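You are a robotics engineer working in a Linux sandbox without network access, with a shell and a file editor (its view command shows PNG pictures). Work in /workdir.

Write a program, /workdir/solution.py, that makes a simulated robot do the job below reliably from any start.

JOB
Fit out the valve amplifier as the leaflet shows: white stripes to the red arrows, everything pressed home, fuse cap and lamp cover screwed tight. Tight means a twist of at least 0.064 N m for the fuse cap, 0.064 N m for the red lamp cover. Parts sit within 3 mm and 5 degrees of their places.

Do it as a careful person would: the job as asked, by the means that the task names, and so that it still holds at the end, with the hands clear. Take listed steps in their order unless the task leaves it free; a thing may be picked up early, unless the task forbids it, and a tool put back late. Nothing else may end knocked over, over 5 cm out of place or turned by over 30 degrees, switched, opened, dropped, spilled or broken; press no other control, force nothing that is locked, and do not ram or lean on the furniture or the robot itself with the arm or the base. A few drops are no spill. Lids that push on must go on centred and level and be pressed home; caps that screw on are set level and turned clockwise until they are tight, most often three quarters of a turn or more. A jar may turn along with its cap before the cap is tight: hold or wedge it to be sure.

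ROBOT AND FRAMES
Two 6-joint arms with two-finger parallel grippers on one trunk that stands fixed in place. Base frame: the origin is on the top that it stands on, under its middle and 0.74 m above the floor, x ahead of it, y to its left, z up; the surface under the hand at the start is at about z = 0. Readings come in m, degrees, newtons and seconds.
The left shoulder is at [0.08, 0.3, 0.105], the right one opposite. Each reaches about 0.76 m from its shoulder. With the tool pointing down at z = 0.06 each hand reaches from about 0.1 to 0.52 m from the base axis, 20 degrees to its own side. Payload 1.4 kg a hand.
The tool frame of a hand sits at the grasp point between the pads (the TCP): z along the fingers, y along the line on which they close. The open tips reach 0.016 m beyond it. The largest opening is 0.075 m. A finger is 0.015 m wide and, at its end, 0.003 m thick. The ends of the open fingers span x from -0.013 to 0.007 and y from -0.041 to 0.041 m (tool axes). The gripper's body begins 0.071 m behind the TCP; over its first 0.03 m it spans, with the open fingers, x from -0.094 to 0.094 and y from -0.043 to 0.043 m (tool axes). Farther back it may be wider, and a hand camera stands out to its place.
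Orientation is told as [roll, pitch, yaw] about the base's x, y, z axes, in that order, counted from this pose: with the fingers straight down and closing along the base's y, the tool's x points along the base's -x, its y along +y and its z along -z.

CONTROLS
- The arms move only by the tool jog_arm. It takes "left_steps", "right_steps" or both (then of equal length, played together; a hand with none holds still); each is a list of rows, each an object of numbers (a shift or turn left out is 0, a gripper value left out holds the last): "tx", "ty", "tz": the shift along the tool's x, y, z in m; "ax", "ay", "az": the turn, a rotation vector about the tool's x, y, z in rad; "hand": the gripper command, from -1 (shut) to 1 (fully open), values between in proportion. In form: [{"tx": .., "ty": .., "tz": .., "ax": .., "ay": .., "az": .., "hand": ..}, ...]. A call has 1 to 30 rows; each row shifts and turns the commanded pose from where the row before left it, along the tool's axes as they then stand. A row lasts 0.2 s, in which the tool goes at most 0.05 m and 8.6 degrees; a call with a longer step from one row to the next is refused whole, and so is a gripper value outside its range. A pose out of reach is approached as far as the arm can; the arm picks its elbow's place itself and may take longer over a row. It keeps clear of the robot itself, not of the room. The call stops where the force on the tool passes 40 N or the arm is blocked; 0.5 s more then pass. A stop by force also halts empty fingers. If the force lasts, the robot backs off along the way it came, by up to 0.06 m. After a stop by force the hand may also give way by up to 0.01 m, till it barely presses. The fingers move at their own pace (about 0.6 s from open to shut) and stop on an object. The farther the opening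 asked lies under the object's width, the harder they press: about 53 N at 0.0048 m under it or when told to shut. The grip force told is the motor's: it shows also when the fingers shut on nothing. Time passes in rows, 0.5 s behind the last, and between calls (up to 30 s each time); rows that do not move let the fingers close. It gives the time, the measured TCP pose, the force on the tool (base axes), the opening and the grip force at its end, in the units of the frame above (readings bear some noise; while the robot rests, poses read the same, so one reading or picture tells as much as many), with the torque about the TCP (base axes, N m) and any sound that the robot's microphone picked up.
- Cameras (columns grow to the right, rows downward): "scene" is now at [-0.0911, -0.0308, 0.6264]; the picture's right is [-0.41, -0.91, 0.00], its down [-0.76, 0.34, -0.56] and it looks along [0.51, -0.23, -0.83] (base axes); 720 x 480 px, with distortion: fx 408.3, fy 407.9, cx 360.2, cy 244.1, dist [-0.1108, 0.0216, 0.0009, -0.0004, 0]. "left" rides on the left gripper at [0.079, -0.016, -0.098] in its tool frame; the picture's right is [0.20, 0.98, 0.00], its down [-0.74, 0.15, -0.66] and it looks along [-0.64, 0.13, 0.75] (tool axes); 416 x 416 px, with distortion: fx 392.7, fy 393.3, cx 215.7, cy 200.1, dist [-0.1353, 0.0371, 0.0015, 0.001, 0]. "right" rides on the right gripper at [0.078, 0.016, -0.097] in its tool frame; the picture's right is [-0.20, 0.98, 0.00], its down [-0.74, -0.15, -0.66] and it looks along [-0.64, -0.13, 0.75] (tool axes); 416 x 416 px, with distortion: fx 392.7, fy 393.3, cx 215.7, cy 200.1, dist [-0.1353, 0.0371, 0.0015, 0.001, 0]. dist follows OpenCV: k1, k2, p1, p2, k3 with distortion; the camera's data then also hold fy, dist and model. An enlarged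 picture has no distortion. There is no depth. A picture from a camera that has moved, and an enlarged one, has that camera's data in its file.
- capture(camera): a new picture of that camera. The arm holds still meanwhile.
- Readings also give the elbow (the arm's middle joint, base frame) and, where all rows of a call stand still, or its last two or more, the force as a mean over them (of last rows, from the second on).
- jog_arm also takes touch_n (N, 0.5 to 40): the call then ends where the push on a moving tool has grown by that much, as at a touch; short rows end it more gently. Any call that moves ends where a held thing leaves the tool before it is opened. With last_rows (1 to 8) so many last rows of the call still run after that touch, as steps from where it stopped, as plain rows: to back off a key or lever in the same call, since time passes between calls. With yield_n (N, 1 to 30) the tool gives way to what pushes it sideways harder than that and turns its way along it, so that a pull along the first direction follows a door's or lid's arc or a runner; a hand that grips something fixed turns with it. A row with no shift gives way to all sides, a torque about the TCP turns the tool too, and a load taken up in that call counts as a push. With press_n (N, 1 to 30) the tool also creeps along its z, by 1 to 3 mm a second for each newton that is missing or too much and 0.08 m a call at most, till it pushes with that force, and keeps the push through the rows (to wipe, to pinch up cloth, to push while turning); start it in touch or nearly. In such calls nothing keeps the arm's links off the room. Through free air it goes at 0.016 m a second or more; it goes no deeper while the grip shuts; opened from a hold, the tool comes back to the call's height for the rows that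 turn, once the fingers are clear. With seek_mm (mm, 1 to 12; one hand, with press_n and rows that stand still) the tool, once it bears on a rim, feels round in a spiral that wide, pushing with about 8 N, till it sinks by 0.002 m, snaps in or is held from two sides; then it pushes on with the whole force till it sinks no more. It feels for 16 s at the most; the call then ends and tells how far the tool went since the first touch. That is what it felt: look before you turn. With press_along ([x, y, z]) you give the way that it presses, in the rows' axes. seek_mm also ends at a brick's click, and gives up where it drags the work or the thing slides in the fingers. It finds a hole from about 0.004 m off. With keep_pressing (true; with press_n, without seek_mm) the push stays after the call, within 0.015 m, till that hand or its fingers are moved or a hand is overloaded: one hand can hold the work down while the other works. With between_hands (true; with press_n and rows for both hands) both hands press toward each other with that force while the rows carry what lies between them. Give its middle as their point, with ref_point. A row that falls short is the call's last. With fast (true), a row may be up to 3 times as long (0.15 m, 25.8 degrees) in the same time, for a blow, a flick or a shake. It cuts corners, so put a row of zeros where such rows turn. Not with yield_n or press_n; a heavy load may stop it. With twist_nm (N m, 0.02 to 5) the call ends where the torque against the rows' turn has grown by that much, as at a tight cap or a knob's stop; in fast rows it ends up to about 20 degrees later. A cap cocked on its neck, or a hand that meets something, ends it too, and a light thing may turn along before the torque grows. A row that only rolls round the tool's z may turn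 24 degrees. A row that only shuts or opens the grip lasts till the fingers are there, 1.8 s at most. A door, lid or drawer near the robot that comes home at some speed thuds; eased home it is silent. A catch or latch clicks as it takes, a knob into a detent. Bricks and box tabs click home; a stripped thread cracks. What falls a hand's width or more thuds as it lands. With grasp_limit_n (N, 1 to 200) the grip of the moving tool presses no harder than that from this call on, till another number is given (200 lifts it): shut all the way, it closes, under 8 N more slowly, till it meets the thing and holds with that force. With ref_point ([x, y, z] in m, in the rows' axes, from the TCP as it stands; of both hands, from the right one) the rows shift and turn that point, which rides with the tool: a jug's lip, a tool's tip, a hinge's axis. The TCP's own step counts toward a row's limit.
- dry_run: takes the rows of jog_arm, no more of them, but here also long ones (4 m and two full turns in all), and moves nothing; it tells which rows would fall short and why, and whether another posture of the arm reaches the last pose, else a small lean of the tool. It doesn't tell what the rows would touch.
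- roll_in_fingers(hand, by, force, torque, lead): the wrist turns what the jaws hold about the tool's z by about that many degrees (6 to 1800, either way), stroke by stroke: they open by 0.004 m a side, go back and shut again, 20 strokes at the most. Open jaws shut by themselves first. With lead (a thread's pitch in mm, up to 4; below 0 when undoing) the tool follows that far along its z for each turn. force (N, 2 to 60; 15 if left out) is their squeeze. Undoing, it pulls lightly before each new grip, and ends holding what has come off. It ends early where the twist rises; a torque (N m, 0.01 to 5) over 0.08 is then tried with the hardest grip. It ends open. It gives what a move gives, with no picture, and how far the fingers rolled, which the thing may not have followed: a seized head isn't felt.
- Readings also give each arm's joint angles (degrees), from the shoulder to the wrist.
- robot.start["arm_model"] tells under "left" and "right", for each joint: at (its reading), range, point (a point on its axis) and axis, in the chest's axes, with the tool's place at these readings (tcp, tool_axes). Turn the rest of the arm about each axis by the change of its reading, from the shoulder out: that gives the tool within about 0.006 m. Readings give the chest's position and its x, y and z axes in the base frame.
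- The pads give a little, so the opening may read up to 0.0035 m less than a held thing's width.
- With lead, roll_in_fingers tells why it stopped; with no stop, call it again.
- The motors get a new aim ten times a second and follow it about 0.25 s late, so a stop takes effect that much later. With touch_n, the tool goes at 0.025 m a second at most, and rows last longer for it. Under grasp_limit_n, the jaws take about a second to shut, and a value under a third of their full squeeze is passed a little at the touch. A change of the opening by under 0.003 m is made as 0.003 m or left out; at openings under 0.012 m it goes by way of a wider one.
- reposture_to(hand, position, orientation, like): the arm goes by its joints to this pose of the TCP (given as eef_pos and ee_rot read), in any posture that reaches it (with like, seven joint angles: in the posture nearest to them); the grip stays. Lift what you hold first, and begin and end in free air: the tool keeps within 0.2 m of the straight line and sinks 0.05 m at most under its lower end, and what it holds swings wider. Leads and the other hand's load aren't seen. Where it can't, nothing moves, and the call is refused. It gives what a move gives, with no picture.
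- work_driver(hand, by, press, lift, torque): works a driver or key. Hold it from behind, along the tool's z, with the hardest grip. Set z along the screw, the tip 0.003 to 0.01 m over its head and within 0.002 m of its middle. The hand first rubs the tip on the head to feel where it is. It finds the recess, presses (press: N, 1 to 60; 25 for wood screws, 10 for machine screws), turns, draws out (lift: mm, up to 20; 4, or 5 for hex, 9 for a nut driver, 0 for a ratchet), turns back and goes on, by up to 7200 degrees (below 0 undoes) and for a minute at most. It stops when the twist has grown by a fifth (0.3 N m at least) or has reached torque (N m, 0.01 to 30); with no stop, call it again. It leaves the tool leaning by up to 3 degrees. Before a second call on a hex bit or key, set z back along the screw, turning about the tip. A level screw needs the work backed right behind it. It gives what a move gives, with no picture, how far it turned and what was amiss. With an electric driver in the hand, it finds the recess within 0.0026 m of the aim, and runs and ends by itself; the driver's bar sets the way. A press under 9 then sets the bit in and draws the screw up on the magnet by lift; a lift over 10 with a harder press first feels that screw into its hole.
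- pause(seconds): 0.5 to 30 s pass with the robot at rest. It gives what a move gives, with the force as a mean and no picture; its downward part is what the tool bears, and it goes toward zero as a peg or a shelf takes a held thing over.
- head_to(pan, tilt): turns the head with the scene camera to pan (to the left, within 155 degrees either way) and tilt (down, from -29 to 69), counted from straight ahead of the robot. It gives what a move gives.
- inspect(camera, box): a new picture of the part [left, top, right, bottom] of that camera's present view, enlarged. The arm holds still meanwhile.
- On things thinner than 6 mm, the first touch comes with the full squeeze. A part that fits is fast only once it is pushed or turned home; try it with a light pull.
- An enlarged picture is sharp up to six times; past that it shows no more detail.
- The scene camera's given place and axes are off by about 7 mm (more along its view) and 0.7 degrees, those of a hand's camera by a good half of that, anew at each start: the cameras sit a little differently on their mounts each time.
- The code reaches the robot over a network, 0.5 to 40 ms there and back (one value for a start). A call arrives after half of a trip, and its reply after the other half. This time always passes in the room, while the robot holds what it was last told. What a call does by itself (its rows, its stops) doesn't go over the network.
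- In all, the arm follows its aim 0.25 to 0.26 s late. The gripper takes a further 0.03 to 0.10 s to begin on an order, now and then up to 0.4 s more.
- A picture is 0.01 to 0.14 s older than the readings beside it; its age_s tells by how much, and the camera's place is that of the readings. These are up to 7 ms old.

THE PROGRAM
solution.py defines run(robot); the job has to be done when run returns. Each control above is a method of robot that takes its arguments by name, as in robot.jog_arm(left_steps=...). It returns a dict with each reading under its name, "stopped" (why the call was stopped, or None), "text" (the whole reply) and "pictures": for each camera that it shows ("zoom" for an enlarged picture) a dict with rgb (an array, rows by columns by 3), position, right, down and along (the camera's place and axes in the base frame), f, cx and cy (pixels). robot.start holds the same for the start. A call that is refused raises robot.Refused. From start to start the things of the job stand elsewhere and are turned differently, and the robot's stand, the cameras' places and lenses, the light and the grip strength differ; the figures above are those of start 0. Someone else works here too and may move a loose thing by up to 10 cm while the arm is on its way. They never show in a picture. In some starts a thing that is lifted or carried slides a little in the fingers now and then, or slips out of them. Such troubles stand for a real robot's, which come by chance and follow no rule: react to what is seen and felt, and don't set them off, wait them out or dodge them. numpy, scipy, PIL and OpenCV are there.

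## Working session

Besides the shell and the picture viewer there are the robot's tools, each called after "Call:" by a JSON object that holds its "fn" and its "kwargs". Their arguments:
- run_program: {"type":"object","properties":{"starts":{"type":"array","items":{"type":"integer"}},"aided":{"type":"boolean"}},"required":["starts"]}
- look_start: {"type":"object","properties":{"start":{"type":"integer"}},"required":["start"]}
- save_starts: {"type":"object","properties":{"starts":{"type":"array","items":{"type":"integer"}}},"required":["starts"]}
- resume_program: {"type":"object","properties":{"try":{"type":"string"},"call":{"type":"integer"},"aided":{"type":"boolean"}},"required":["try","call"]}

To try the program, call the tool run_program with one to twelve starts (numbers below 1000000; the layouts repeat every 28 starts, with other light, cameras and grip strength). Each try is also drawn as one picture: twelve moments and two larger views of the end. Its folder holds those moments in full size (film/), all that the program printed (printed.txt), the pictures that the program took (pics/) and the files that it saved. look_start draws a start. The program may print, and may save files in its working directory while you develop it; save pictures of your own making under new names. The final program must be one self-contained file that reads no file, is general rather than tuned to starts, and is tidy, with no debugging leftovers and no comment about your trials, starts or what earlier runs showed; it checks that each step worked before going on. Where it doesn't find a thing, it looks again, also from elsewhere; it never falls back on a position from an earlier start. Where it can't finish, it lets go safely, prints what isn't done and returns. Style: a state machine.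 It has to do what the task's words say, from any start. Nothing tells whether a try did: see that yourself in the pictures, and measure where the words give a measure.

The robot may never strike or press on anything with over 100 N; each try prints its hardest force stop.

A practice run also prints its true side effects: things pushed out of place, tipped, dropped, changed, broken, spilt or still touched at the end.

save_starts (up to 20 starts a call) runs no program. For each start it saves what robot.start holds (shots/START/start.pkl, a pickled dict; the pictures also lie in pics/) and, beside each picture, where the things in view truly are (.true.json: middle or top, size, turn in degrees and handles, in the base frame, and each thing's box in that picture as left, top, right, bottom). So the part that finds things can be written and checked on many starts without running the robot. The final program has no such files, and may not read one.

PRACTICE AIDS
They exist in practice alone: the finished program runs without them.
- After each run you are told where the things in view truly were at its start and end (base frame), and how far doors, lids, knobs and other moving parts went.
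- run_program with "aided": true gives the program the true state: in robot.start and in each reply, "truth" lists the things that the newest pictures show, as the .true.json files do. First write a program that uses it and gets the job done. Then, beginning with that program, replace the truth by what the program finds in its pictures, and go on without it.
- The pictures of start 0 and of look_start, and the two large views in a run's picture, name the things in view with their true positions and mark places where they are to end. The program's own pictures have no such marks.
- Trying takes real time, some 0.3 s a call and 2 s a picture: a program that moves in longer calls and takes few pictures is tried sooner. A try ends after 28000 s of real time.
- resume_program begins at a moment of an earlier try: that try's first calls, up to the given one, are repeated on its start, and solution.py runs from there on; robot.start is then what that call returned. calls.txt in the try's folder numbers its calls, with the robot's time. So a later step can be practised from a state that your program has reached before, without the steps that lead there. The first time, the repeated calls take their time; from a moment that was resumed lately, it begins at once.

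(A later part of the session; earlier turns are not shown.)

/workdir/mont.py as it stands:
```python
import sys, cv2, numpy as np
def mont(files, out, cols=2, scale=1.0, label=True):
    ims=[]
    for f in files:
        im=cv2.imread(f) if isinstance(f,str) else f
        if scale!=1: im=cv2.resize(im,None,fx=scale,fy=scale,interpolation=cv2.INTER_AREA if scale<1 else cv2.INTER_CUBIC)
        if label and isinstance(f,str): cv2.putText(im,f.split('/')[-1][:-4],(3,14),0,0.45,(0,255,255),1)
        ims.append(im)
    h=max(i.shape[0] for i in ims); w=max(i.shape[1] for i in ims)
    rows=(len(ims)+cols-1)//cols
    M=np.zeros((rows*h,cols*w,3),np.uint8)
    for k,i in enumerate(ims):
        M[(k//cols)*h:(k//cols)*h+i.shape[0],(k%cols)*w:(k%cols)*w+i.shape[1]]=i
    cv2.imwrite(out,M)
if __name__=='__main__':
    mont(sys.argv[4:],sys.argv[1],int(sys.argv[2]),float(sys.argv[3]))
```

```bash
mkdir -p /workdir/dev; cd /workdir
cat > dev/kin0.py <<'E'
import numpy as np, pickle, time
from scipy.spatial.transform import Rotation as Rot
np.set_printoptions(precision=4,suppress=True,linewidth=170)
R0=np.diag([-1.,1,-1])
def rx(a): c,s=np.cos(a),np.sin(a); return np.array([[1,0,0],[0,c,-s],[0,s,c]])
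def ry(a): c,s=np.cos(a),np.sin(a); return np.array([[c,0,s],[0,1,0],[-s,0,c]])
def rz(a): c,s=np.cos(a),np.sin(a); return np.array([[c,-s,0],[s,c,0],[0,0,1]])
def pose(R,p): T=np.eye(4); T[:3,:3]=R; T[:3,3]=p; return T
def inv(T): return pose(T[:3,:3].T,-T[:3,:3].T@T[:3,3])
SG={'left':1,'right':-1}
LO=np.radians([-148,-88,2,-88,2,-118]); HI=np.radians([173,118,175,88,178,118])
def fk(side,q):
    s=SG[side]; A=rz(-s*q[0]); p=np.array([.06,.3*s,.105])+A@[.02,0,0]
    A=A@ry(q[1]); p=p+A@[0,0,.264]
    A=A@ry(q[2]-np.pi/2); p=p+A@[.245,0,.06]
    A=A@ry(q[3]-np.pi/2); p=p+A@[0,0,-.074]
    A=A@rx(s*(q[4]-np.pi/2))@rz(s*q[5]); p=p+A@[-.044,0,-.1663]
    return pose(A@R0,p)
def ik(side,T):
    s=SG[side]; A=T[:3,:3]@R0; W=T[:3,3]-A@[-.044,0,-.1663]-[.06,.3*s,.105]
    th=np.arctan2(W[1],W[0]); B=rz(-th)@A
    be=-np.arcsin(B[1,2]); ph=np.arctan2(B[0,2],B[2,2]); ga=np.arctan2(B[1,0],B[1,1])
    x=np.hypot(W[0],W[1])-.02+.074*np.sin(ph); z=W[2]+.074*np.cos(ph)
    L1,L2=.264,np.hypot(.245,.06); d=np.hypot(x,z)
    c=(d*d-L1*L1-L2*L2)/(2*L1*L2)
    if abs(c)>1: return None
    e=np.arccos(c); q2=np.arctan2(x,z)-np.arctan2(L2*np.sin(e),L1+L2*c); q3=e+np.arctan2(.06,.245)
    return np.array([-s*th,q2,q3,ph+np.pi-q2-q3,np.pi/2+s*be,s*ga])
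def margin(q): return -9 if q is None else np.degrees(min((q-LO).min(),(HI-q).min()))
def read_pose(r,side): return pose(Rot.from_euler('xyz',r[side+'_ee_rot'],degrees=True).as_matrix()@R0,r[side+'_eef_pos'])
def read_q(r,side): return np.radians(np.array(r[side+'_joint angles'])[[0,1,3,4,5,6]])
def euler(T): return Rot.from_matrix(T[:3,:3]@R0).as_euler('xyz',degrees=True)
def tool(p,yaw=0,tilt=0,roll=0,side=0): return pose(rz(np.radians(yaw))@ry(-np.radians(tilt))@rx(np.radians(side))@rz(np.radians(roll))@R0,p)
def diff(A,B):
    D=inv(A)@B; return np.r_[D[:3,3],Rot.from_matrix(D[:3,:3]).as_rotvec()]
def wdiff(A,B): return np.r_[(B[:3,3]-A[:3,3])*1000,np.degrees(Rot.from_matrix(B[:3,:3]@A[:3,:3].T).as_rotvec())]
def rows(A,B,v=.045,w=8.,n=1):
    rv=Rot.from_matrix(A[:3,:3].T@B[:3,:3]).as_rotvec(); dp=B[:3,3]-A[:3,3]
    n=max(n,int(np.ceil(max(np.linalg.norm(dp)/v,np.degrees(np.linalg.norm(rv))/w))))
    out=[];P=A
    for k in range(1,n+1):
        Q=pose(A[:3,:3]@Rot.from_rotvec(rv*k/n).as_matrix(),A[:3,3]+dp*k/n)
        out.append(dict(zip(('tx','ty','tz','ax','ay','az'),map(float,diff(P,Q))))); P=Q
    return out
class Log:
    def __init__(s): s.f=open('log.txt','w'); s.t=time.time()
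    def __call__(s,*a): print('%6.1f'%(time.time()-s.t),*a,file=s.f,flush=True)
E
cat > solution.py <<'E'
import sys; sys.path.insert(0,'/workdir/dev')
from kin0 import *
def run(robot):
    L=Log(); r=robot.start; S='left'
    L(wdiff(fk(S,read_q(r,S)),read_pose(r,S)),np.degrees(ik(S,read_pose(r,S))),np.degrees(read_q(r,S)))
    def jog(rs,tag,**k):
        nonlocal r
        P=read_pose(r,S); t=r['clock']
        r=robot.jog_arm(left_steps=rs,**k); L(tag,'dt %.1f'%(r['clock']-t),wdiff(P,read_pose(r,S)).round(1),r['left_contact_force'],r['stopped'])
    def rep(T):
        nonlocal r
        t=r['clock']
        try: r=robot.reposture_to(hand=S,position=T[:3,3].tolist(),orientation=euler(T).tolist())
        except robot.Refused as e: L('refused',e); return
        L('rep dt %.1f'%(r['clock']-t),wdiff(T,read_pose(r,S)).round(1),r['stopped'],[l for l in r['text'].split('\n') if not l.startswith(('left_','right_','chest','head'))])
    for k in range(3): jog([{}],'zero')
    rep(tool([.3,.25,.13]))
    for k in range(2): jog([{}],'zero')
    for ax in ('tx','ty','tz'):
        for k in range(5): jog([{ax:.001}],ax+'+1')
        for k in range(5): jog([{ax:-.001}],ax+'-1')
    for d in (.04,-.04):
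        jog([{'ty':d}]*3,'ty big'); jog([{}],'zero')
    jog([{'ty':.12}],'fast',fast=True); jog([{'ty':-.12}],'fast',fast=True)
    for k in range(3): jog([{'ay':.0175}],'ay')
    for k in range(3): jog([{'ax':.0175}],'ax')
    for k in range(3): jog([{'az':.0175}],'az')
    r=robot.head_to(pan=20,tilt=48)
    for T in [tool([.3,.12,.25],yaw=-60,tilt=90),tool([.3,.12,.25],yaw=-60,tilt=90,roll=90),tool([.3,.12,.25],yaw=-60,tilt=90,roll=-90)]:
        rep(T); robot.inspect(camera='scene',box=[120,60,600,380])
    rep(tool([.32,.0,.22],yaw=-90,tilt=90))
    S='right'
    for T in [tool([.16,-.1,.22],yaw=30,tilt=50)]:
        rep(T); robot.capture(camera='right'); robot.capture(camera='scene');robot.capture(camera='left')
E
```

```text
(no output)
```

Call:
{"fn": "run_program", "kwargs": {"starts": [0]}}

```text
start 0: the program ran to its end; ended at 49 s after 63 calls; force stops 0; side effects: none; picture: runs/005_start0/film.png
truly, at the start (base frame, m): white fuse middle [0.283, -0.529, 0.024], turned -86.0 degrees; pilot bulb middle [0.181, -0.356, 0.013], turned -17.0 degrees; tall valve middle [0.213, -0.066, 0.015], turned 26.0 degrees; tall valve middle [0.15, 0.044, 0.015], turned -47.0 degrees; rectifier valve middle [0.391, 0.041, 0.063], turned -90.0 degrees; blue capacitor middle [0.541, 0.01, 0.017], turned -58.0 degrees; blue capacitor middle [0.465, -0.098, 0.016], turned -145.0 degrees; short valve middle [0.126, -0.209, 0.014], turned -171.0 degrees; short valve middle [0.487, -0.154, 0.014], turned -94.0 degrees; short valve middle [0.475, -0.213, 0.014], turned 36.0 degrees; valve shield middle [0.474, -0.571, 0.025], turned -74.0 degrees; valve shield middle [0.344, -0.703, 0.018], turned -149.0 degrees; valve shield middle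 [0.166, -0.663, 0.018], turned 175.0 degrees; fuse cap middle [0.609, -0.657, 0.009], turned 76.0 degrees; cream knob middle [0.433, -0.689, 0.009], turned 165.0 degrees; cream knob middle [0.19, -0.559, 0.009], turned -74.0 degrees
truly, at the end (base frame, m): tall valve middle [0.213, -0.066, 0.015], turned 26.0 degrees; tall valve middle [0.15, 0.044, 0.015], turned -47.0 degrees; rectifier valve middle [0.391, 0.041, 0.063], turned -90.0 degrees; blue capacitor middle [0.541, 0.01, 0.017], turned -58.0 degrees; blue capacitor middle [0.465, -0.098, 0.016], turned -145.0 degrees; short valve middle [0.126, -0.209, 0.014], turned -171.0 degrees; short valve middle [0.487, -0.154, 0.014], turned -94.0 degrees; short valve middle [0.475, -0.213, 0.014], turned 36.0 degrees; valve rack middle [0.36, 0.01, 0.011], turned -90.0 degrees; red t-shirt middle [0.44, 0.229, 0.028], its own corners (two of the hem, then the upper outer ends) [[0.377, 0.247, 0.002], [0.406, 0.16, 0.002], [0.436, 0.133, 0.001], [0.396, 0.311, 0.001]], the middle of its top edge [0.539, 0.208, 0.002], 20% lying open; amplifier chassis middle [0.345, -0.28, 0.062], turned -90.0 degrees; amplifier leaflet middle [0.619, -0.28, 0.133], turned -90.0 degrees
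solution.py:30: UserWarning: Gimbal lock detected. Setting third angle to zero since it is not possible to uniquely determine all angles.
  rep(T); robot.inspect(camera='scene',box=[120,60,600,380])
solution.py:31: UserWarning: Gimbal lock detected. Setting third angle to zero since it is not possible to uniquely determine all angles.
  rep(tool([.32,.0,.22],yaw=-90,tilt=90))
```

```bash
cd /workdir; d=$(ls -d runs/*|tail -1); cat $d/log.txt; ls $d/pics/*.png; python3 mont.py /tmp/a.png 2 1 $(ls $d/pics/*.png | tail -n +4)
```

```text
   0.0 [ 0.1063  0.4383  0.2836 -0.0091 -0.0014  0.0001] [ 0.3307 25.6265 75.9968 79.6755 89.7925  0.3306] [ 0.4 25.6 76.1 79.6 89.8  0.4]
   2.0 zero dt 0.8 [ 0.  -0.2  0.   0.   0.   0. ] [-0.9, 0.1, 0.8] None
   3.9 zero dt 0.7 [0. 0. 0. 0. 0. 0.] [0.0, 0.6, -0.3] None
   5.7 zero dt 0.7 [0. 0. 0. 0. 0. 0.] [-0.7, -0.5, 0.4] None
   8.5 rep dt 1.0 [ 0.4  0.7 -0.4 -0.1  0.4  0.1] None ['clock: 3.2']
  10.3 zero dt 0.8 [ 0.2 -0.6  0.  -0.1  0.  -0.2] [1.4, -0.7, 0.9] None
  11.1 zero dt 0.7 [0. 0. 0. 0. 0. 0.] [1.8, -0.5, 0.1] None
  12.0 tx+1 dt 0.7 [-1.   0.3 -0.4  0.1  0.1 -0. ] [1.9, 0.1, 1.2] None
  13.3 tx+1 dt 0.8 [-1.4  0.1  0.4 -0.1 -0.1  0.2] [6.4, -0.9, 3.6] None
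  15.2 tx+1 dt 0.7 [-0.2 -0.4 -0.1  0.1  0.1 -0.1] [1.6, 0.2, 0.8] None
  17.0 tx+1 dt 0.7 [-1.8 -0.1  0.3 -0.1 -0.1  0. ] [4.2, -0.4, 1.9] None
  18.9 tx+1 dt 0.8 [-0.4  0.2 -0.5  0.  -0.   0.1] [3.8, -1.5, 3.0] None
  20.1 tx-1 dt 0.7 [-0.3 -0.5  0.   0.1  0.1 -0.1] [1.4, -0.1, -1.0] None
  21.0 tx-1 dt 0.7 [0.  0.4 0.1 0.  0.  0. ] [-0.5, 0.1, -0.3] None
  21.7 tx-1 dt 0.8 [0.2 0.  0.  0.  0.  0. ] [-2.5, 0.6, -0.1] None
  23.3 tx-1 dt 0.7 [ 1.3  0.5  0.4  0.  -0.1  0.1] [1.4, -0.4, 0.7] None
  24.2 tx-1 dt 0.7 [ 1.  -1.  -0.3 -0.   0.  -0.1] [-2.0, 0.5, 0.1] None
  25.2 ty+1 dt 0.8 [ 0.1  0.8  0.1 -0.1  0.   0. ] [-1.1, -1.4, -0.7] None
  27.1 ty+1 dt 0.7 [ 0.4  1.4 -0.1  0.1  0.   0.1] [-0.8, -0.4, -0.2] None
  29.0 ty+1 dt 0.7 [0.1 0.7 0.3 0.  0.  0. ] [0.2, -1.0, 0.5] None
  30.9 ty+1 dt 0.8 [ 0.   1.1 -0.2  0.   0.   0. ] [-0.7, -0.9, 0.3] None
  32.9 ty+1 dt 0.7 [0.1 0.5 0.  0.  0.  0. ] [-1.4, -1.3, 0.2] None
  35.3 ty-1 dt 0.7 [ 0.  -0.9  0.  -0.   0.  -0.1] [-1.8, 0.4, -1.0] None
  37.2 ty-1 dt 0.8 [ 0.2 -0.5  0.2  0.   0.   0. ] [-1.7, -0.3, -0.2] None
  39.1 ty-1 dt 0.7 [-0.1 -0.4  0.   0.  -0.   0.1] [-3.1, 0.1, -2.1] None
  40.8 ty-1 dt 0.7 [ 0.  -0.6 -0.1 -0.   0.  -0.1] [0.4, -0.1, -0.5] None
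  41.9 ty-1 dt 0.8 [-0.3 -1.2  0.  -0.1  0.   0. ] [-2.0, 0.2, -1.3] None
  42.4 tz+1 dt 0.7 [ 0.4 -0.1 -0.1  0.  -0.1  0. ] [-1.0, 0.8, 0.5] None
  42.9 tz+1 dt 0.7 [ 1.   0.  -0.6  0.  -0.1 -0. ] [0.1, -0.3, 0.9] None
  43.7 tz+1 dt 0.8 [ 0.4  0.8 -0.8  0.  -0.1  0.1] [3.0, -0.9, 2.6] None
  44.1 tz+1 dt 0.7 [-0.5 -0.7 -0.6 -0.   0.1 -0.1] [0.4, 0.2, 2.0] None
  44.4 tz+1 dt 0.7 [ 0.1 -0.2 -0.9  0.   0.   0. ] [1.2, 0.7, 1.0] None
  44.8 tz-1 dt 0.8 [-0.1  0.1 -0.1  0.   0.   0. ] [-0.6, 0.0, 0.6] None
  45.1 tz-1 dt 0.7 [0.  0.  0.1 0.  0.  0. ] [-0.9, -0.2, 0.0] None
  45.5 tz-1 dt 0.7 [ 0.6 -0.2  0.8 -0.  -0.1  0. ] [-1.9, 0.0, -0.5] None
  45.8 tz-1 dt 0.8 [-0.1  0.1  1.3  0.   0.   0. ] [-0.7, 1.2, -0.4] None
  46.5 tz-1 dt 0.7 [0.  0.1 0.  0.  0.  0. ] [-0.5, 1.0, 0.1] None
  47.0 ty big dt 1.1 [  0.7 118.7   0.5   0.3  -0.3   0.2] [-0.8, -1.3, -0.1] None
  47.4 zero dt 0.8 [0.  0.  0.1 0.1 0.  0. ] [-2.4, -0.7, -1.0] None
  47.9 ty big dt 1.1 [  -0.5 -118.3   -0.9   -0.4    0.3   -0.4] [-0.7, 0.6, -0.5] None
  48.3 zero dt 0.7 [ 0.2 -0.1  0.  -0.  -0.1 -0. ] [-1.2, 0.1, 0.1] None
  48.7 fast dt 0.8 [ -3.  118.3   0.3   0.4   0.2   0.6] [-5.7, -0.7, -4.4] None
  49.4 fast dt 0.7 [   2.4 -122.1   -0.1   -0.4   -0.4   -0.7] [-4.3, -0.6, -2.7] None
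  49.7 ay dt 0.7 [-0.5 -0.2  0.8  0.2  0.7  0.1] [-1.2, -0.2, -1.4] None
  50.0 ay dt 0.8 [-0.8  1.9  0.5  0.1  1.2  0.3] [-5.4, 0.3, -3.6] None
  50.3 ay dt 0.7 [ 1.2  0.2 -0.5 -0.1  0.8 -0.1] [-1.1, -0.2, -1.3] None
  50.7 ax dt 0.8 [ 0.3  0.3  0.  -0.7  0.1  0. ] [-0.8, 0.0, -0.3] None
  51.0 ax dt 0.7 [ 0.5  0.8  0.2 -1.2  0.1  0.1] [1.3, -0.8, 0.8] None
  51.3 ax dt 0.8 [ 0.2 -0.2  0.2 -0.9  0.1 -0.1] [4.7, -1.8, 3.0] None
  52.0 az dt 0.7 [-0.7  0.1 -0.2 -0.3  0.2 -0.7] [-1.9, 0.3, 0.2] None
  52.3 az dt 0.8 [ 0.  -0.1 -0.1  0.1 -0.1 -0.8] [-0.5, -0.6, -0.3] None
  53.9 az dt 0.7 [ 0.1  0.3  0.  -0.1 -0.1 -0.9] [0.3, -0.5, 1.0] None
  57.8 rep dt 1.4 [ 2.   0.1  2.1 -0.2  0.   0.4] None ['clock: 41.5']
  62.0 rep dt 1.3 [ 0.7 -0.3  1.9 -0.  -0.4 -0. ] None ['clock: 42.8']
  68.3 rep dt 1.8 [ 0.2 -0.3 -0.1  0.   0.1 -0.3] None ['clock: 44.6']
  73.2 rep dt 1.4 [-0.1  0.9 -0.9  0.1  0.   0.2] None ['clock: 46.0']
  77.1 rep dt 2.5 [0.2 0.5 1.2 0.1 0.1 0.2] None ['clock: 48.5']
runs/005_start0/pics/000_left.png
runs/005_start0/pics/000_right.png
runs/005_start0/pics/000_scene.png
runs/005_start0/pics/062_zoom.png
runs/005_start0/pics/064_zoom.png
runs/005_start0/pics/066_zoom.png
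runs/005_start0/pics/070_right.png
runs/005_start0/pics/071_scene.png
runs/005_start0/pics/072_left.png
```

View /tmp/a.png

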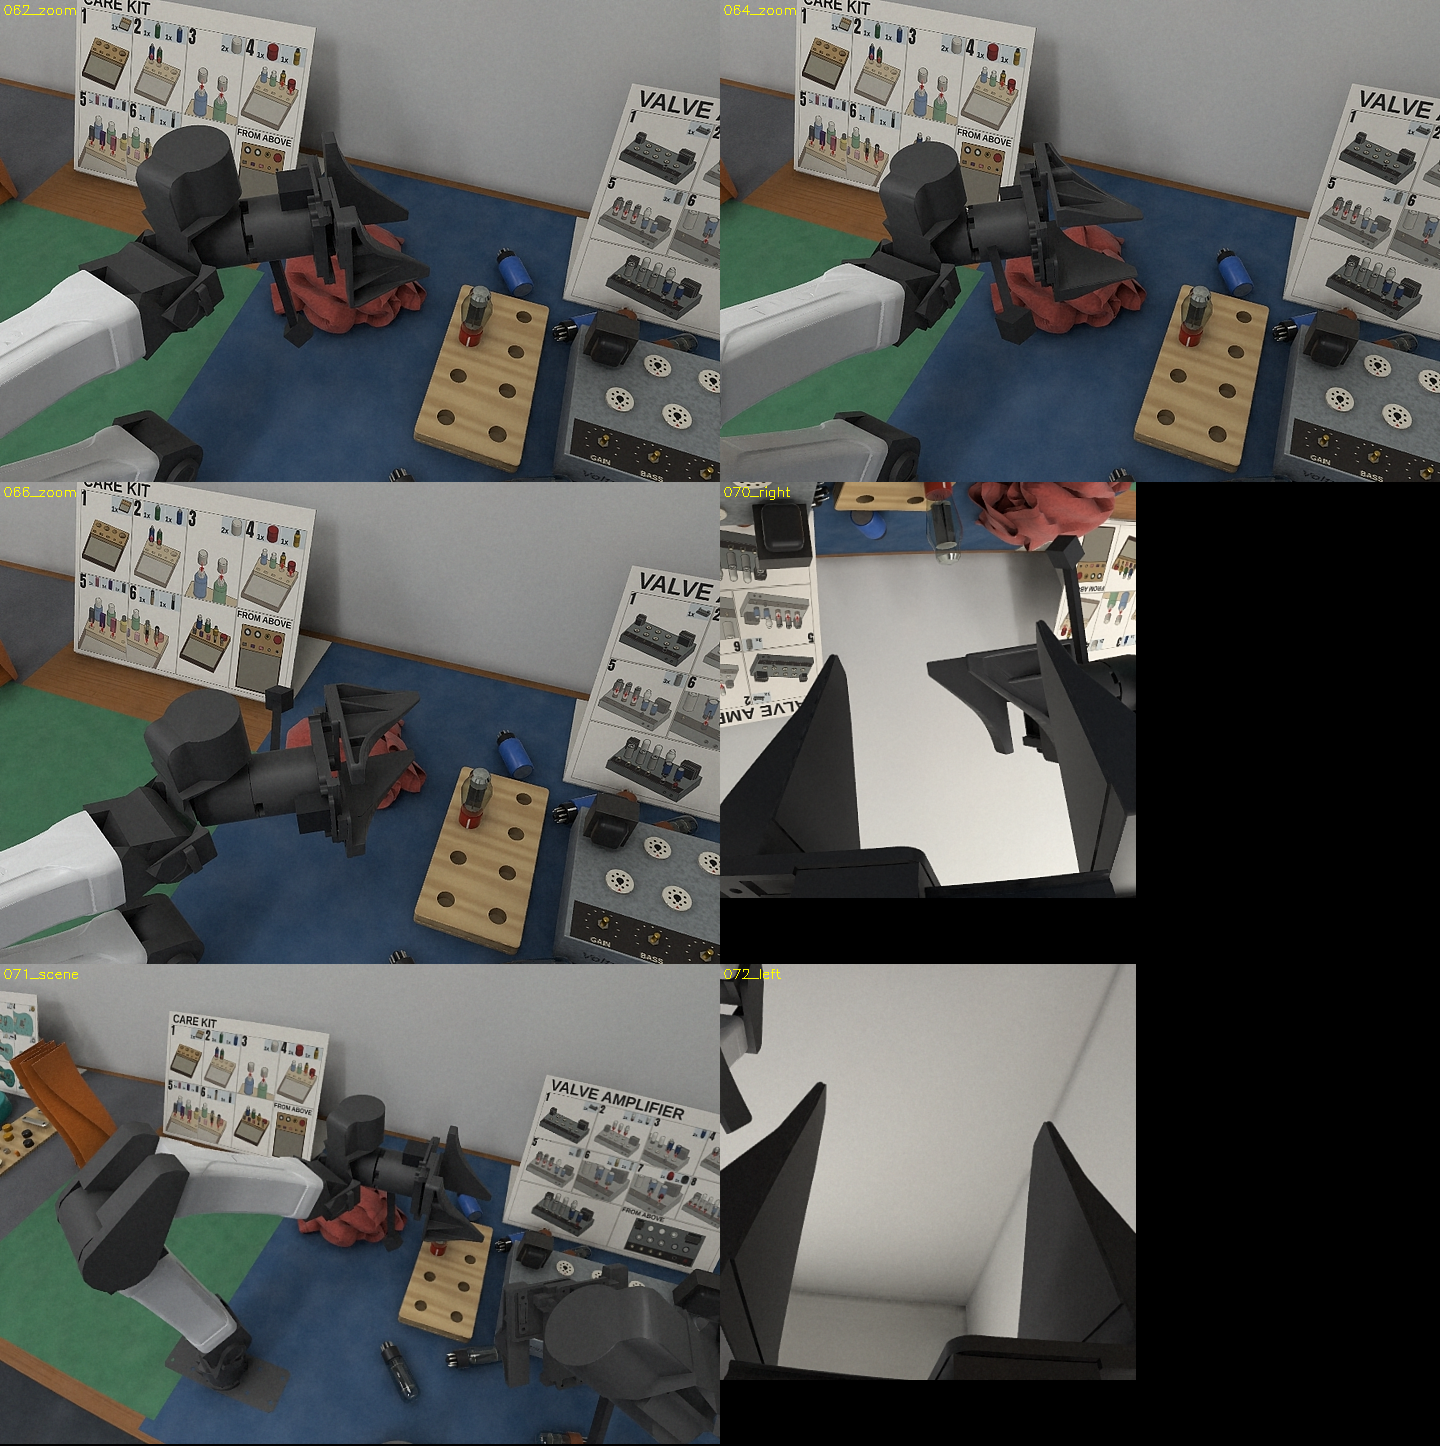

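```bash
cd /workdir; cat >> dev/kin0.py <<'E'
CAM={'left':([0.079,-0.016,-0.098],[-0.64,0.13,0.75]),'right':([0.078,0.016,-0.097],[-0.64,-0.13,0.75])}
def jrows(side,q0,q1,v=.045,w=8.,via=()):
    out=[];P=fk(side,q0)
    qs=[q0]+list(via)+[q1]
    for a,b in zip(qs[:-1],qs[1:]):
        n=1
        while True:
            Ts=[fk(side,a+(b-a)*k/n) for k in range(n+1)]
            ds=np.array([diff(A,B) for A,B in zip(Ts[:-1],Ts[1:])])
            if np.linalg.norm(ds[:,:3],axis=1).max()<=v and np.degrees(np.linalg.norm(ds[:,3:],axis=1).max())<=w: break
            n+=1
        out+=[dict(zip(('tx','ty','tz','ax','ay','az'),map(float,d))) for d in ds]
    return out
E
cat > solution.py <<'E'
import sys; sys.path.insert(0,'/workdir/dev')
from kin0 import *
import warnings; warnings.simplefilter('ignore')
def run(robot):
    L=Log(); r=robot.start; rec=[]
    def rep(S,T):
        nonlocal r
        try: r=robot.reposture_to(hand=S,position=T[:3,3].tolist(),orientation=euler(T).tolist()); return True
        except robot.Refused as e: L('refused',e); return False
    def go(S,T):
        nonlocal r
        rs=jrows(S,ik(S,read_pose(r,S)),ik(S,T))
        for k in range(0,len(rs),30): r=robot.jog_arm(**{S+'_steps':rs[k:k+30]})
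        L('go',wdiff(T,read_pose(r,S)).round(1),r['stopped'])
    def snap(S,tag,box=None):
        p=robot.inspect(camera=S,box=box)['pictures']['zoom'] if box else robot.capture(camera=S)['pictures'][S]
        rec.append((tag,S,{k:v for k,v in r.items() if k not in('pictures','text')},p))
    two=r['head pan, tilt'][0]>0
    cy=0.01 if two else -0.28
    park=lambda S: fk(S,np.radians([-60,-20,90,60,90,0]))
    for S in ('left','right'): go(S,tool(read_pose(r,S)[:3,3]+[0,0,.12],tilt=35,yaw=np.degrees(-SG[S]*read_q(r,S)[0]))); go(S,park(S))
    r=robot.head_to(pan=0 if two else -33,tilt=50)
    snap('scene','scene'); snap('scene','chassis',[240,150,480,310])
    rng=np.random.default_rng(1)
    for S in (('left','right') if two else ('right',)):
        Ts=[]
        while len(Ts)<(26 if two else 40):
            look=np.array([rng.uniform(.3,.38),cy+rng.uniform(-.12,.12),.055])
            az=np.degrees(np.arctan2(look[1]-.3*SG[S],look[0]-.06))
            T=tool([0,0,0],yaw=az+rng.uniform(-10,10),tilt=rng.uniform(-15,30),side=rng.uniform(-35,35),roll=rng.uniform(-100,100))
            c,a=map(np.array,CAM[S]); T[:3,3]=look-T[:3,:3]@(c+a*rng.uniform(.2,.36))
            q=ik(S,T)
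            if margin(q)<3 or T[2,3]<.15 or T[0,3]>.45 or (T[:3,:3]@c+T[:3,3])[0]>.47 or np.hypot(T[0,3]-.06,T[1,3]-.3*SG[S])<.15: continue
            Ts.append(T)
        Ts.sort(key=lambda T: ik(S,T)[5])
        for T in Ts: go(S,T); snap(S,'cal')
        go(S,park(S))
    if not two:
        S='left'; r=robot.head_to(pan=20,tilt=15)
        c=robot.capture(camera='scene')['pictures']['scene']
        p=c['position']+c['along']*.48; a,rt,dn=c['along'],c['right'],c['down']
        for name,Rm in [('y',np.c_[dn,a,rt]),('x',np.c_[a,-dn,rt]),('-x',np.c_[-a,dn,rt])]:
            if np.linalg.det(Rm)<0: Rm[:,1]*=-1
            T=pose(Rm,p+rt*.08); L(name,margin(ik(S,T)))
            if rep(S,T):
                for h in (1,-.2,-1):
                    r=robot.jog_arm(left_steps=[{'hand':h}]); snap('scene','hand'+name,[180,120,500,370])
    pickle.dump(rec,open('rec.pkl','wb'))
E
python3 - <<'E'
import sys; sys.path.insert(0,'/workdir/dev')
from kin0 import *
print(fk('left',np.radians([-60,-20,90,60,90,0])),fk('right',np.radians([-60,-20,90,60,90,0])))
E
```

```text
[[-0.3214 -0.866   0.383   0.2076]
 [-0.5567  0.5     0.6634  0.5557]
 [-0.766   0.     -0.6428  0.3051]
 [ 0.      0.      0.      1.    ]] [[-0.3214  0.866   0.383   0.2076]
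 [ 0.5567  0.5    -0.6634 -0.5557]
 [-0.766   0.     -0.6428  0.3051]
 [ 0.      0.      0.      1.    ]]
```

Call:
{"fn": "run_program", "kwargs": {"starts": [0,2]}}

```text
start 0: the program ran to its end; ended at 90 s after 105 calls; force stops 0; side effects: none; picture: runs/006_start0/film.png
truly, at the start (base frame, m): white fuse middle [0.283, -0.529, 0.024], turned -86.0 degrees; pilot bulb middle [0.181, -0.356, 0.013], turned -17.0 degrees; tall valve middle [0.213, -0.066, 0.015], turned 26.0 degrees; tall valve middle [0.15, 0.044, 0.015], turned -47.0 degrees; rectifier valve middle [0.391, 0.041, 0.063], turned -90.0 degrees; blue capacitor middle [0.541, 0.01, 0.017], turned -58.0 degrees; blue capacitor middle [0.465, -0.098, 0.016], turned -145.0 degrees; short valve middle [0.126, -0.209, 0.014], turned -171.0 degrees; short valve middle [0.487, -0.154, 0.014], turned -94.0 degrees; short valve middle [0.475, -0.213, 0.014], turned 36.0 degrees; valve shield middle [0.474, -0.571, 0.025], turned -74.0 degrees; valve shield middle [0.344, -0.703, 0.018], turned -149.0 degrees; valve shield middle [0.166, -0.663, 0.018], turned 175.0 degrees; fuse cap middle [0.609, -0.657, 0.009], turned 76.0 degrees; cream knob middle [0.433, -0.689, 0.009], turned 165.0 degrees; cream knob middle [0.19, -0.559, 0.009], turned -74.0 degrees
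truly, at the end (base frame, m): blue capacitor middle [0.541, 0.01, 0.017], turned -58.0 degrees

start 2: the program ran to its end; ended at 102 s after 113 calls; force stops 2, the hardest at 42 N; side effects: none; picture: runs/006_start2/film.png
truly, at the start (base frame, m): white fuse middle [0.268, -0.188, 0.024], turned -90.0 degrees; pilot bulb middle [0.397, -0.225, 0.021], turned 85.0 degrees; tall valve middle [0.161, 0.404, 0.015], turned 171.0 degrees; tall valve middle [0.391, 0.329, 0.058], turned -90.0 degrees; rectifier valve middle [0.204, 0.466, 0.017], turned 93.0 degrees; blue capacitor middle [0.514, 0.323, 0.017], turned -17.0 degrees; blue capacitor middle [0.47, 0.249, 0.017], turned 152.0 degrees; short valve middle [0.206, 0.201, 0.014], turned -166.0 degrees; short valve middle [0.136, 0.022, 0.014], turned 166.0 degrees; short valve middle [0.573, 0.398, 0.014], turned 95.0 degrees; valve shield middle [0.549, -0.231, 0.018], turned -41.0 degrees; valve shield middle [0.472, -0.112, 0.018], turned -27.0 degrees; valve shield middle [0.049, -0.149, 0.018], turned 138.0 degrees; fuse cap middle [0.145, -0.227, 0.009], turned 176.0 degrees; red lamp cover middle [0.281, -0.217, 0.016], turned 15.0 degrees; cream knob middle [0.439, -0.354, 0.009], turned -171.0 degrees
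truly, at the end (base frame, m): white fuse middle [0.268, -0.188, 0.024], turned -90.0 degrees; pilot bulb middle [0.397, -0.225, 0.021], turned 85.0 degrees; tall valve middle [0.161, 0.404, 0.015], turned 171.0 degrees; tall valve middle [0.391, 0.329, 0.058], turned -90.0 degrees; rectifier valve middle [0.204, 0.466, 0.017], turned 93.0 degrees; blue capacitor middle [0.514, 0.323, 0.017], turned -17.0 degrees; blue capacitor middle [0.47, 0.249, 0.017], turned 152.0 degrees; short valve middle [0.206, 0.201, 0.014], turned -166.0 degrees; short valve middle [0.136, 0.022, 0.014], turned 166.0 degrees; short valve middle [0.573, 0.398, 0.014], turned 95.0 degrees; valve shield middle [0.549, -0.231, 0.018], turned -41.0 degrees; valve shield middle [0.472, -0.112, 0.018], turned -27.0 degrees; valve shield middle [0.049, -0.149, 0.018], turned 138.0 degrees; fuse cap middle [0.145, -0.227, 0.009], turned 176.0 degrees; red lamp cover middle [0.281, -0.217, 0.016], turned 15.0 degrees; cream knob middle [0.439, -0.354, 0.009], turned -171.0 degrees
```

```bash
cd /workdir; tail -n 12 runs/006_start0/log.txt; grep -v None runs/006_start2/log.txt; python3 mont.py /tmp/a.png 6 0.6 $(ls runs/006_start0/pics/*right.png | head -25| tail -24)
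```

```text
 129.8 go [ 4.  -0.   1.1 -0.7 -0.6 -0.1] None
 134.3 go [-4.5  2.   1.   0.9  0.7  0.2] None
 136.1 go [ 1.5 -0.5  0.3 -0.3  0.   0.3] None
 139.4 go [ 1.4 -1.5 -0.6  0.1 -0.3 -0.6] None
 143.5 go [-0.1 -1.2  0.9 -0.6  0.2  0.1] None
 147.3 go [-0.2  1.9 -0.3  0.9  0.2 -0. ] None
 151.7 go [-1.  -0.4 -3.9 -0.8 -0.2 -0.3] None
 156.2 go [ 2.9 -0.4 -3.   0.8  0.2  0.1] None
 158.4 y -9
 158.5 refused it found no way there; nothing moved
 158.5 x 27.487790624032247
 162.4 -x 12.915063742033997
  13.4 go [165.5 198.1 -32.   13.2  -2.1  62.2] stopped in row 7 (right hand): the force on the tool passed its limit at 42 N (the readings are from after the stop); the commanded pose is now the measured one
 212.8 go [174.1 234.8 -33.3  40.4  -9.9  40.6] stopped in row 16 (right hand): the force on the tool passed its limit at 40 N (the readings are from after the stop); the commanded pose is now the measured one
```

View /tmp/a.png

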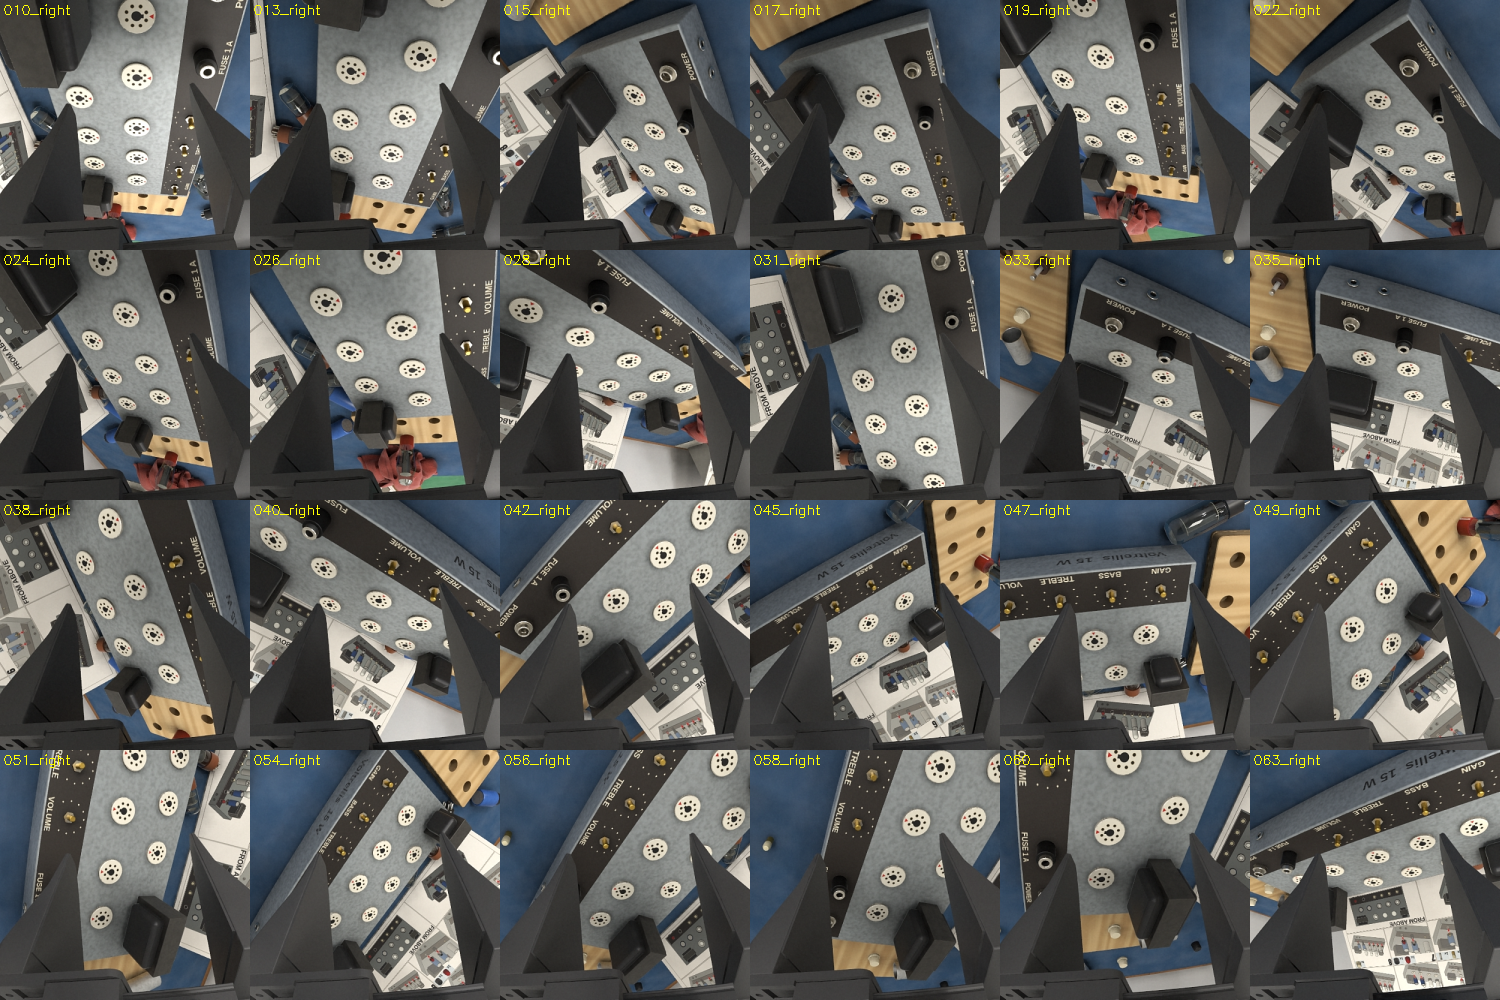

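```bash
cd /workdir; cat >> dev/kin0.py <<'E'
import cv2
def camT(p):
    M=np.c_[p['right'],p['down'],p['along']]; U,_,V=np.linalg.svd(M); return pose(U@V,p['position'])
def camK(p): return np.array([[p['f'],0,p['cx']],[0,p.get('fy',p['f']),p['cy']],[0,0,1.]]),np.array(p.get('dist',np.zeros(5)),float)
def proj(p,X,T=None):
    T=camT(p) if T is None else T; K,D=camK(p); X=(np.reshape(X,(-1,3))-T[:3,3])@T[:3,:3]
    return cv2.projectPoints(X.astype(float),np.zeros(3),np.zeros(3),K,D)[0][:,0]
def rays(p,uv,T=None):
    T=camT(p) if T is None else T; K,D=camK(p)
    n=cv2.undistortPointsIter(np.reshape(uv,(-1,1,2)).astype(float),K,D,None,None,(3,30,1e-9))[:,0]
    return np.c_[n,np.ones(len(n))]@T[:3,:3].T
def onplane(p,uv,z,T=None):
    T=camT(p) if T is None else T; d=rays(p,uv,T); return T[:3,3]+d*((z-T[2,3])/d[:,2:3])
E
cat > /tmp/h.py <<'E'
import sys; sys.path.insert(0,'/workdir/dev'); sys.path.insert(0,'/workdir')
from kin0 import *
from mont import mont
rec=pickle.load(open('/workdir/runs/006_start0/rec.pkl','rb'))
ims=[]
for tag,S,r,p in rec:
    if not tag.startswith('hand'): continue
    im=np.clip((p['rgb'][:,:,::-1]/255.)**.6*255,0,255).astype(np.uint8).copy(); T=read_pose(r,'left')
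    for z in np.arange(-.2,.021,.02):
        for y in np.arange(-.1,.101,.02):
            u=proj(p,T[:3,:3]@[0,y,z]+T[:3,3])[0]; cv2.circle(im,tuple(u.round().astype(int)),2,(0,0,255) if abs(z)<1e-6 or abs(y)<1e-6 else (0,255,0),-1)
    ims.append(im)
mont(ims,'/tmp/a.png',2)
E
python3 /tmp/h.py
```

```text
(no output)
```

View /tmp/a.png

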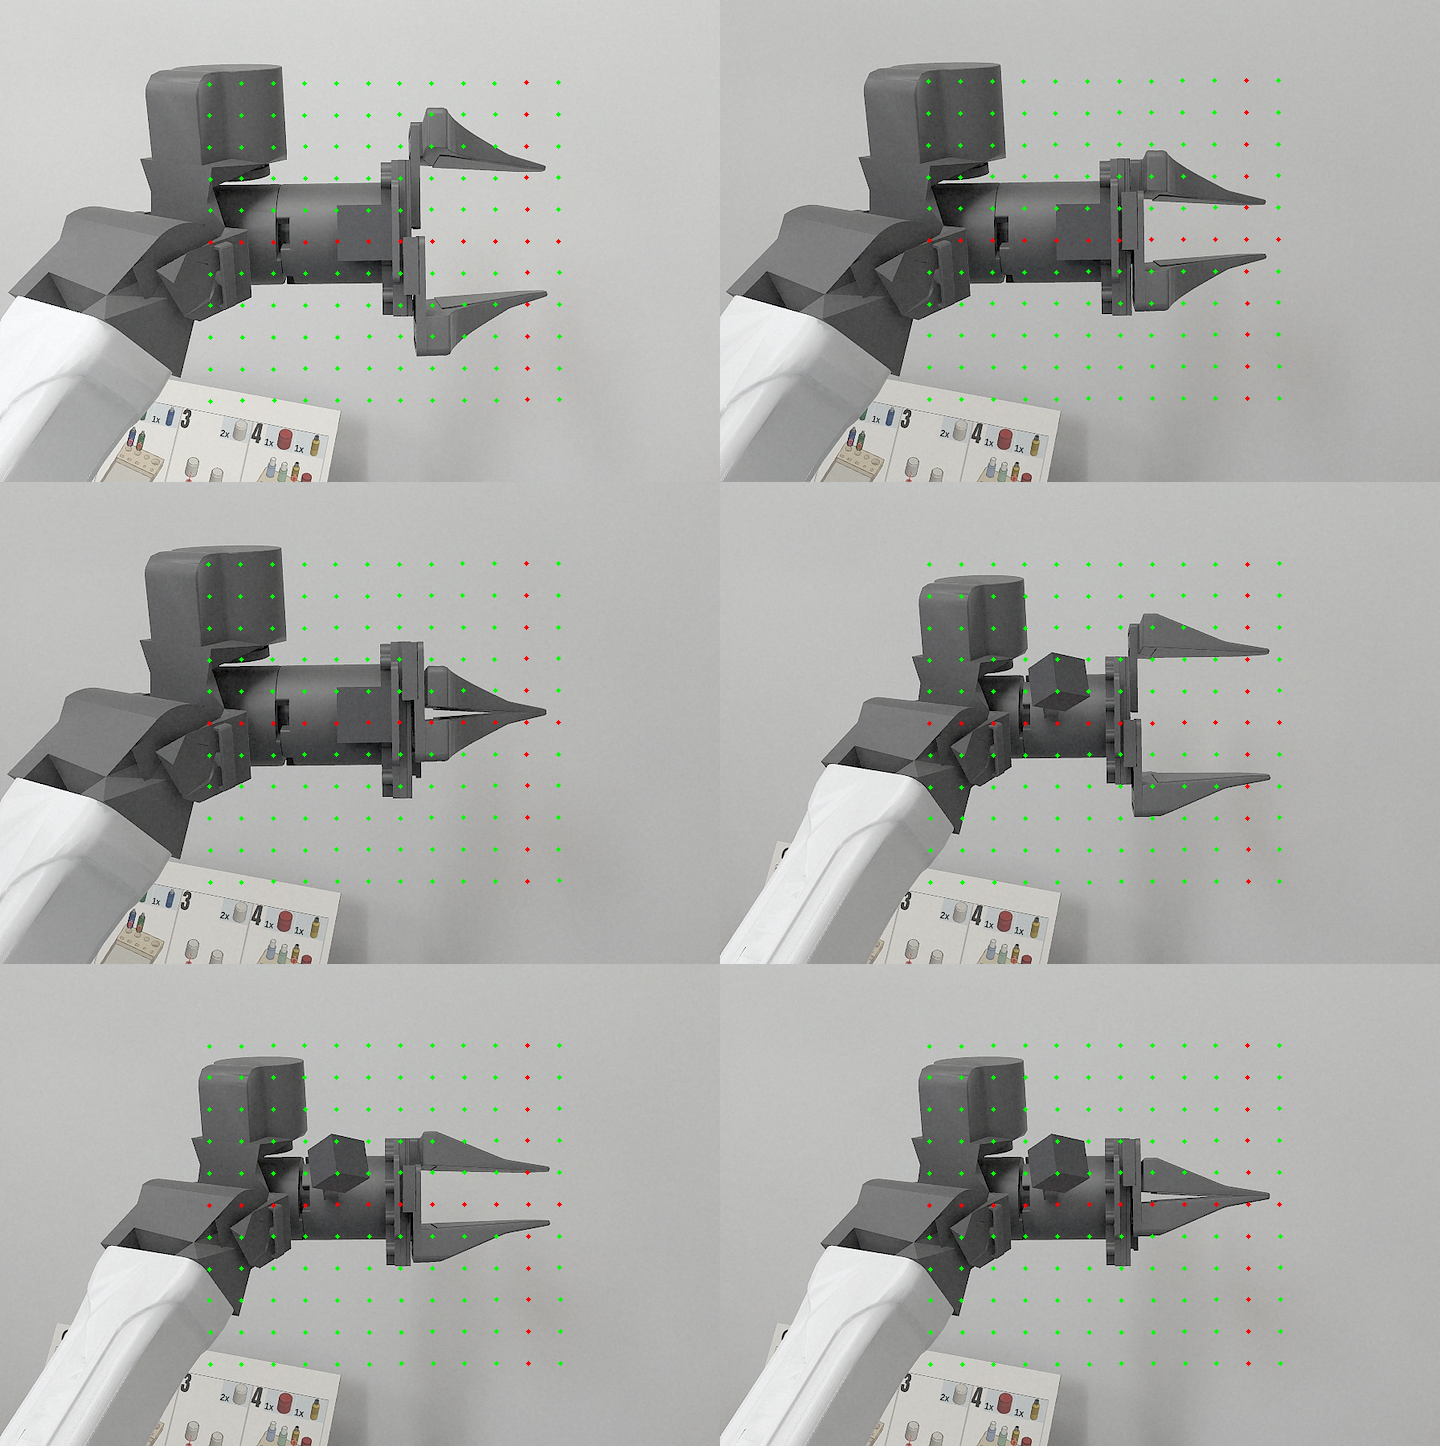

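```bash
cd /workdir; cat > /tmp/c1.py <<'E'
import sys; sys.path.insert(0,'/workdir/dev'); sys.path.insert(0,'/workdir')
from kin0 import *
from mont import mont
def holes(p):
    g=p['rgb'].astype(np.float32).min(2); 
    hi=np.percentile(g,99.5); m=(g>hi*.72).astype(np.uint8)
    cs,h=cv2.findContours(m,cv2.RETR_CCOMP,cv2.CHAIN_APPROX_NONE); out=[]
    for i,c in enumerate(cs):
        if h[0][i][3]>=0 or cv2.contourArea(c)<120 or len(c)<6: continue
        (x,y),(a,b),t=cv2.fitEllipse(c); A=cv2.contourArea(c)
        if abs(A/(np.pi*a*b/4)-1)>.04: continue
        kids=[cs[j] for j in range(len(cs)) if h[0][j][3]==i]
        if not kids: continue
        k=max(kids,key=cv2.contourArea)
        if not .04<cv2.contourArea(k)/A<.25: continue
        mk=np.zeros(g.shape,np.uint8); cv2.drawContours(mk,[k],-1,1,-1)
        w=np.clip(hi*.85-g,0,hi*.55)*mk; ys,xs=np.mgrid[:g.shape[0],:g.shape[1]]
        u=np.array([(w*xs).sum(),(w*ys).sum()])/w.sum()
        if np.hypot(*(u-[x,y]))<.15*max(a,b): out.append(u)
    return np.array(out).reshape(-1,2)
if __name__=='__main__':
  ims=[]
  for st in (0,2):
    rec=pickle.load(open(f'/workdir/runs/006_start{st}/rec.pkl','rb'))
    p=rec[1][3]; u=holes(p); print(onplane(p,u,.058))
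    c=np.array([.345,-.28 if st==0 else 0.0])
    xs,ys=np.meshgrid(np.arange(-400,400)*-.00055,np.arange(-220,220)*-.00055)
    X=np.stack([c[0]+ys,c[1]+xs,np.full(xs.shape,.055)],-1); uv=proj(p,X).reshape(xs.shape+(2,)).astype(np.float32)
    ims.append(cv2.remap(p['rgb'][:,:,::-1],uv[...,0],uv[...,1],cv2.INTER_CUBIC)); ims.append(rec[0][3]['rgb'][:,:,::-1])
    print([len(holes(x[3])) for x in rec if x[0]=='cal'])
  mont(ims,'/tmp/a.png',2)
E
python3 /tmp/c1.py
```

```text
[[ 0.346  -0.14    0.058 ]
 [ 0.3454 -0.2018  0.058 ]
 [ 0.3448 -0.2634  0.058 ]
 [ 0.3441 -0.3368  0.058 ]
 [ 0.4089 -0.2418  0.058 ]
 [ 0.4082 -0.3073  0.058 ]]
[3, 3, 8, 8, 6, 6, 7, 6, 6, 6, 3, 3, 7, 7, 6, 4, 3, 4, 4, 6, 6, 4, 2, 6, 3, 7, 5, 5, 6, 2, 3, 3, 7, 4, 5, 7, 7, 5, 4, 8]Traceback (most recent call last):
  File "/tmp/c1.py", line 25, in <module>
    p=rec[1][3]; u=holes(p); print(onplane(p,u,.058))
                   ~~~~~^^^
  File "/tmp/c1.py", line 11, in holes
    if abs(A/(np.pi*a*b/4)-1)>.04: continue
           ~^^~~~~~~~~~~~~
ZeroDivisionError: float division by zero
```

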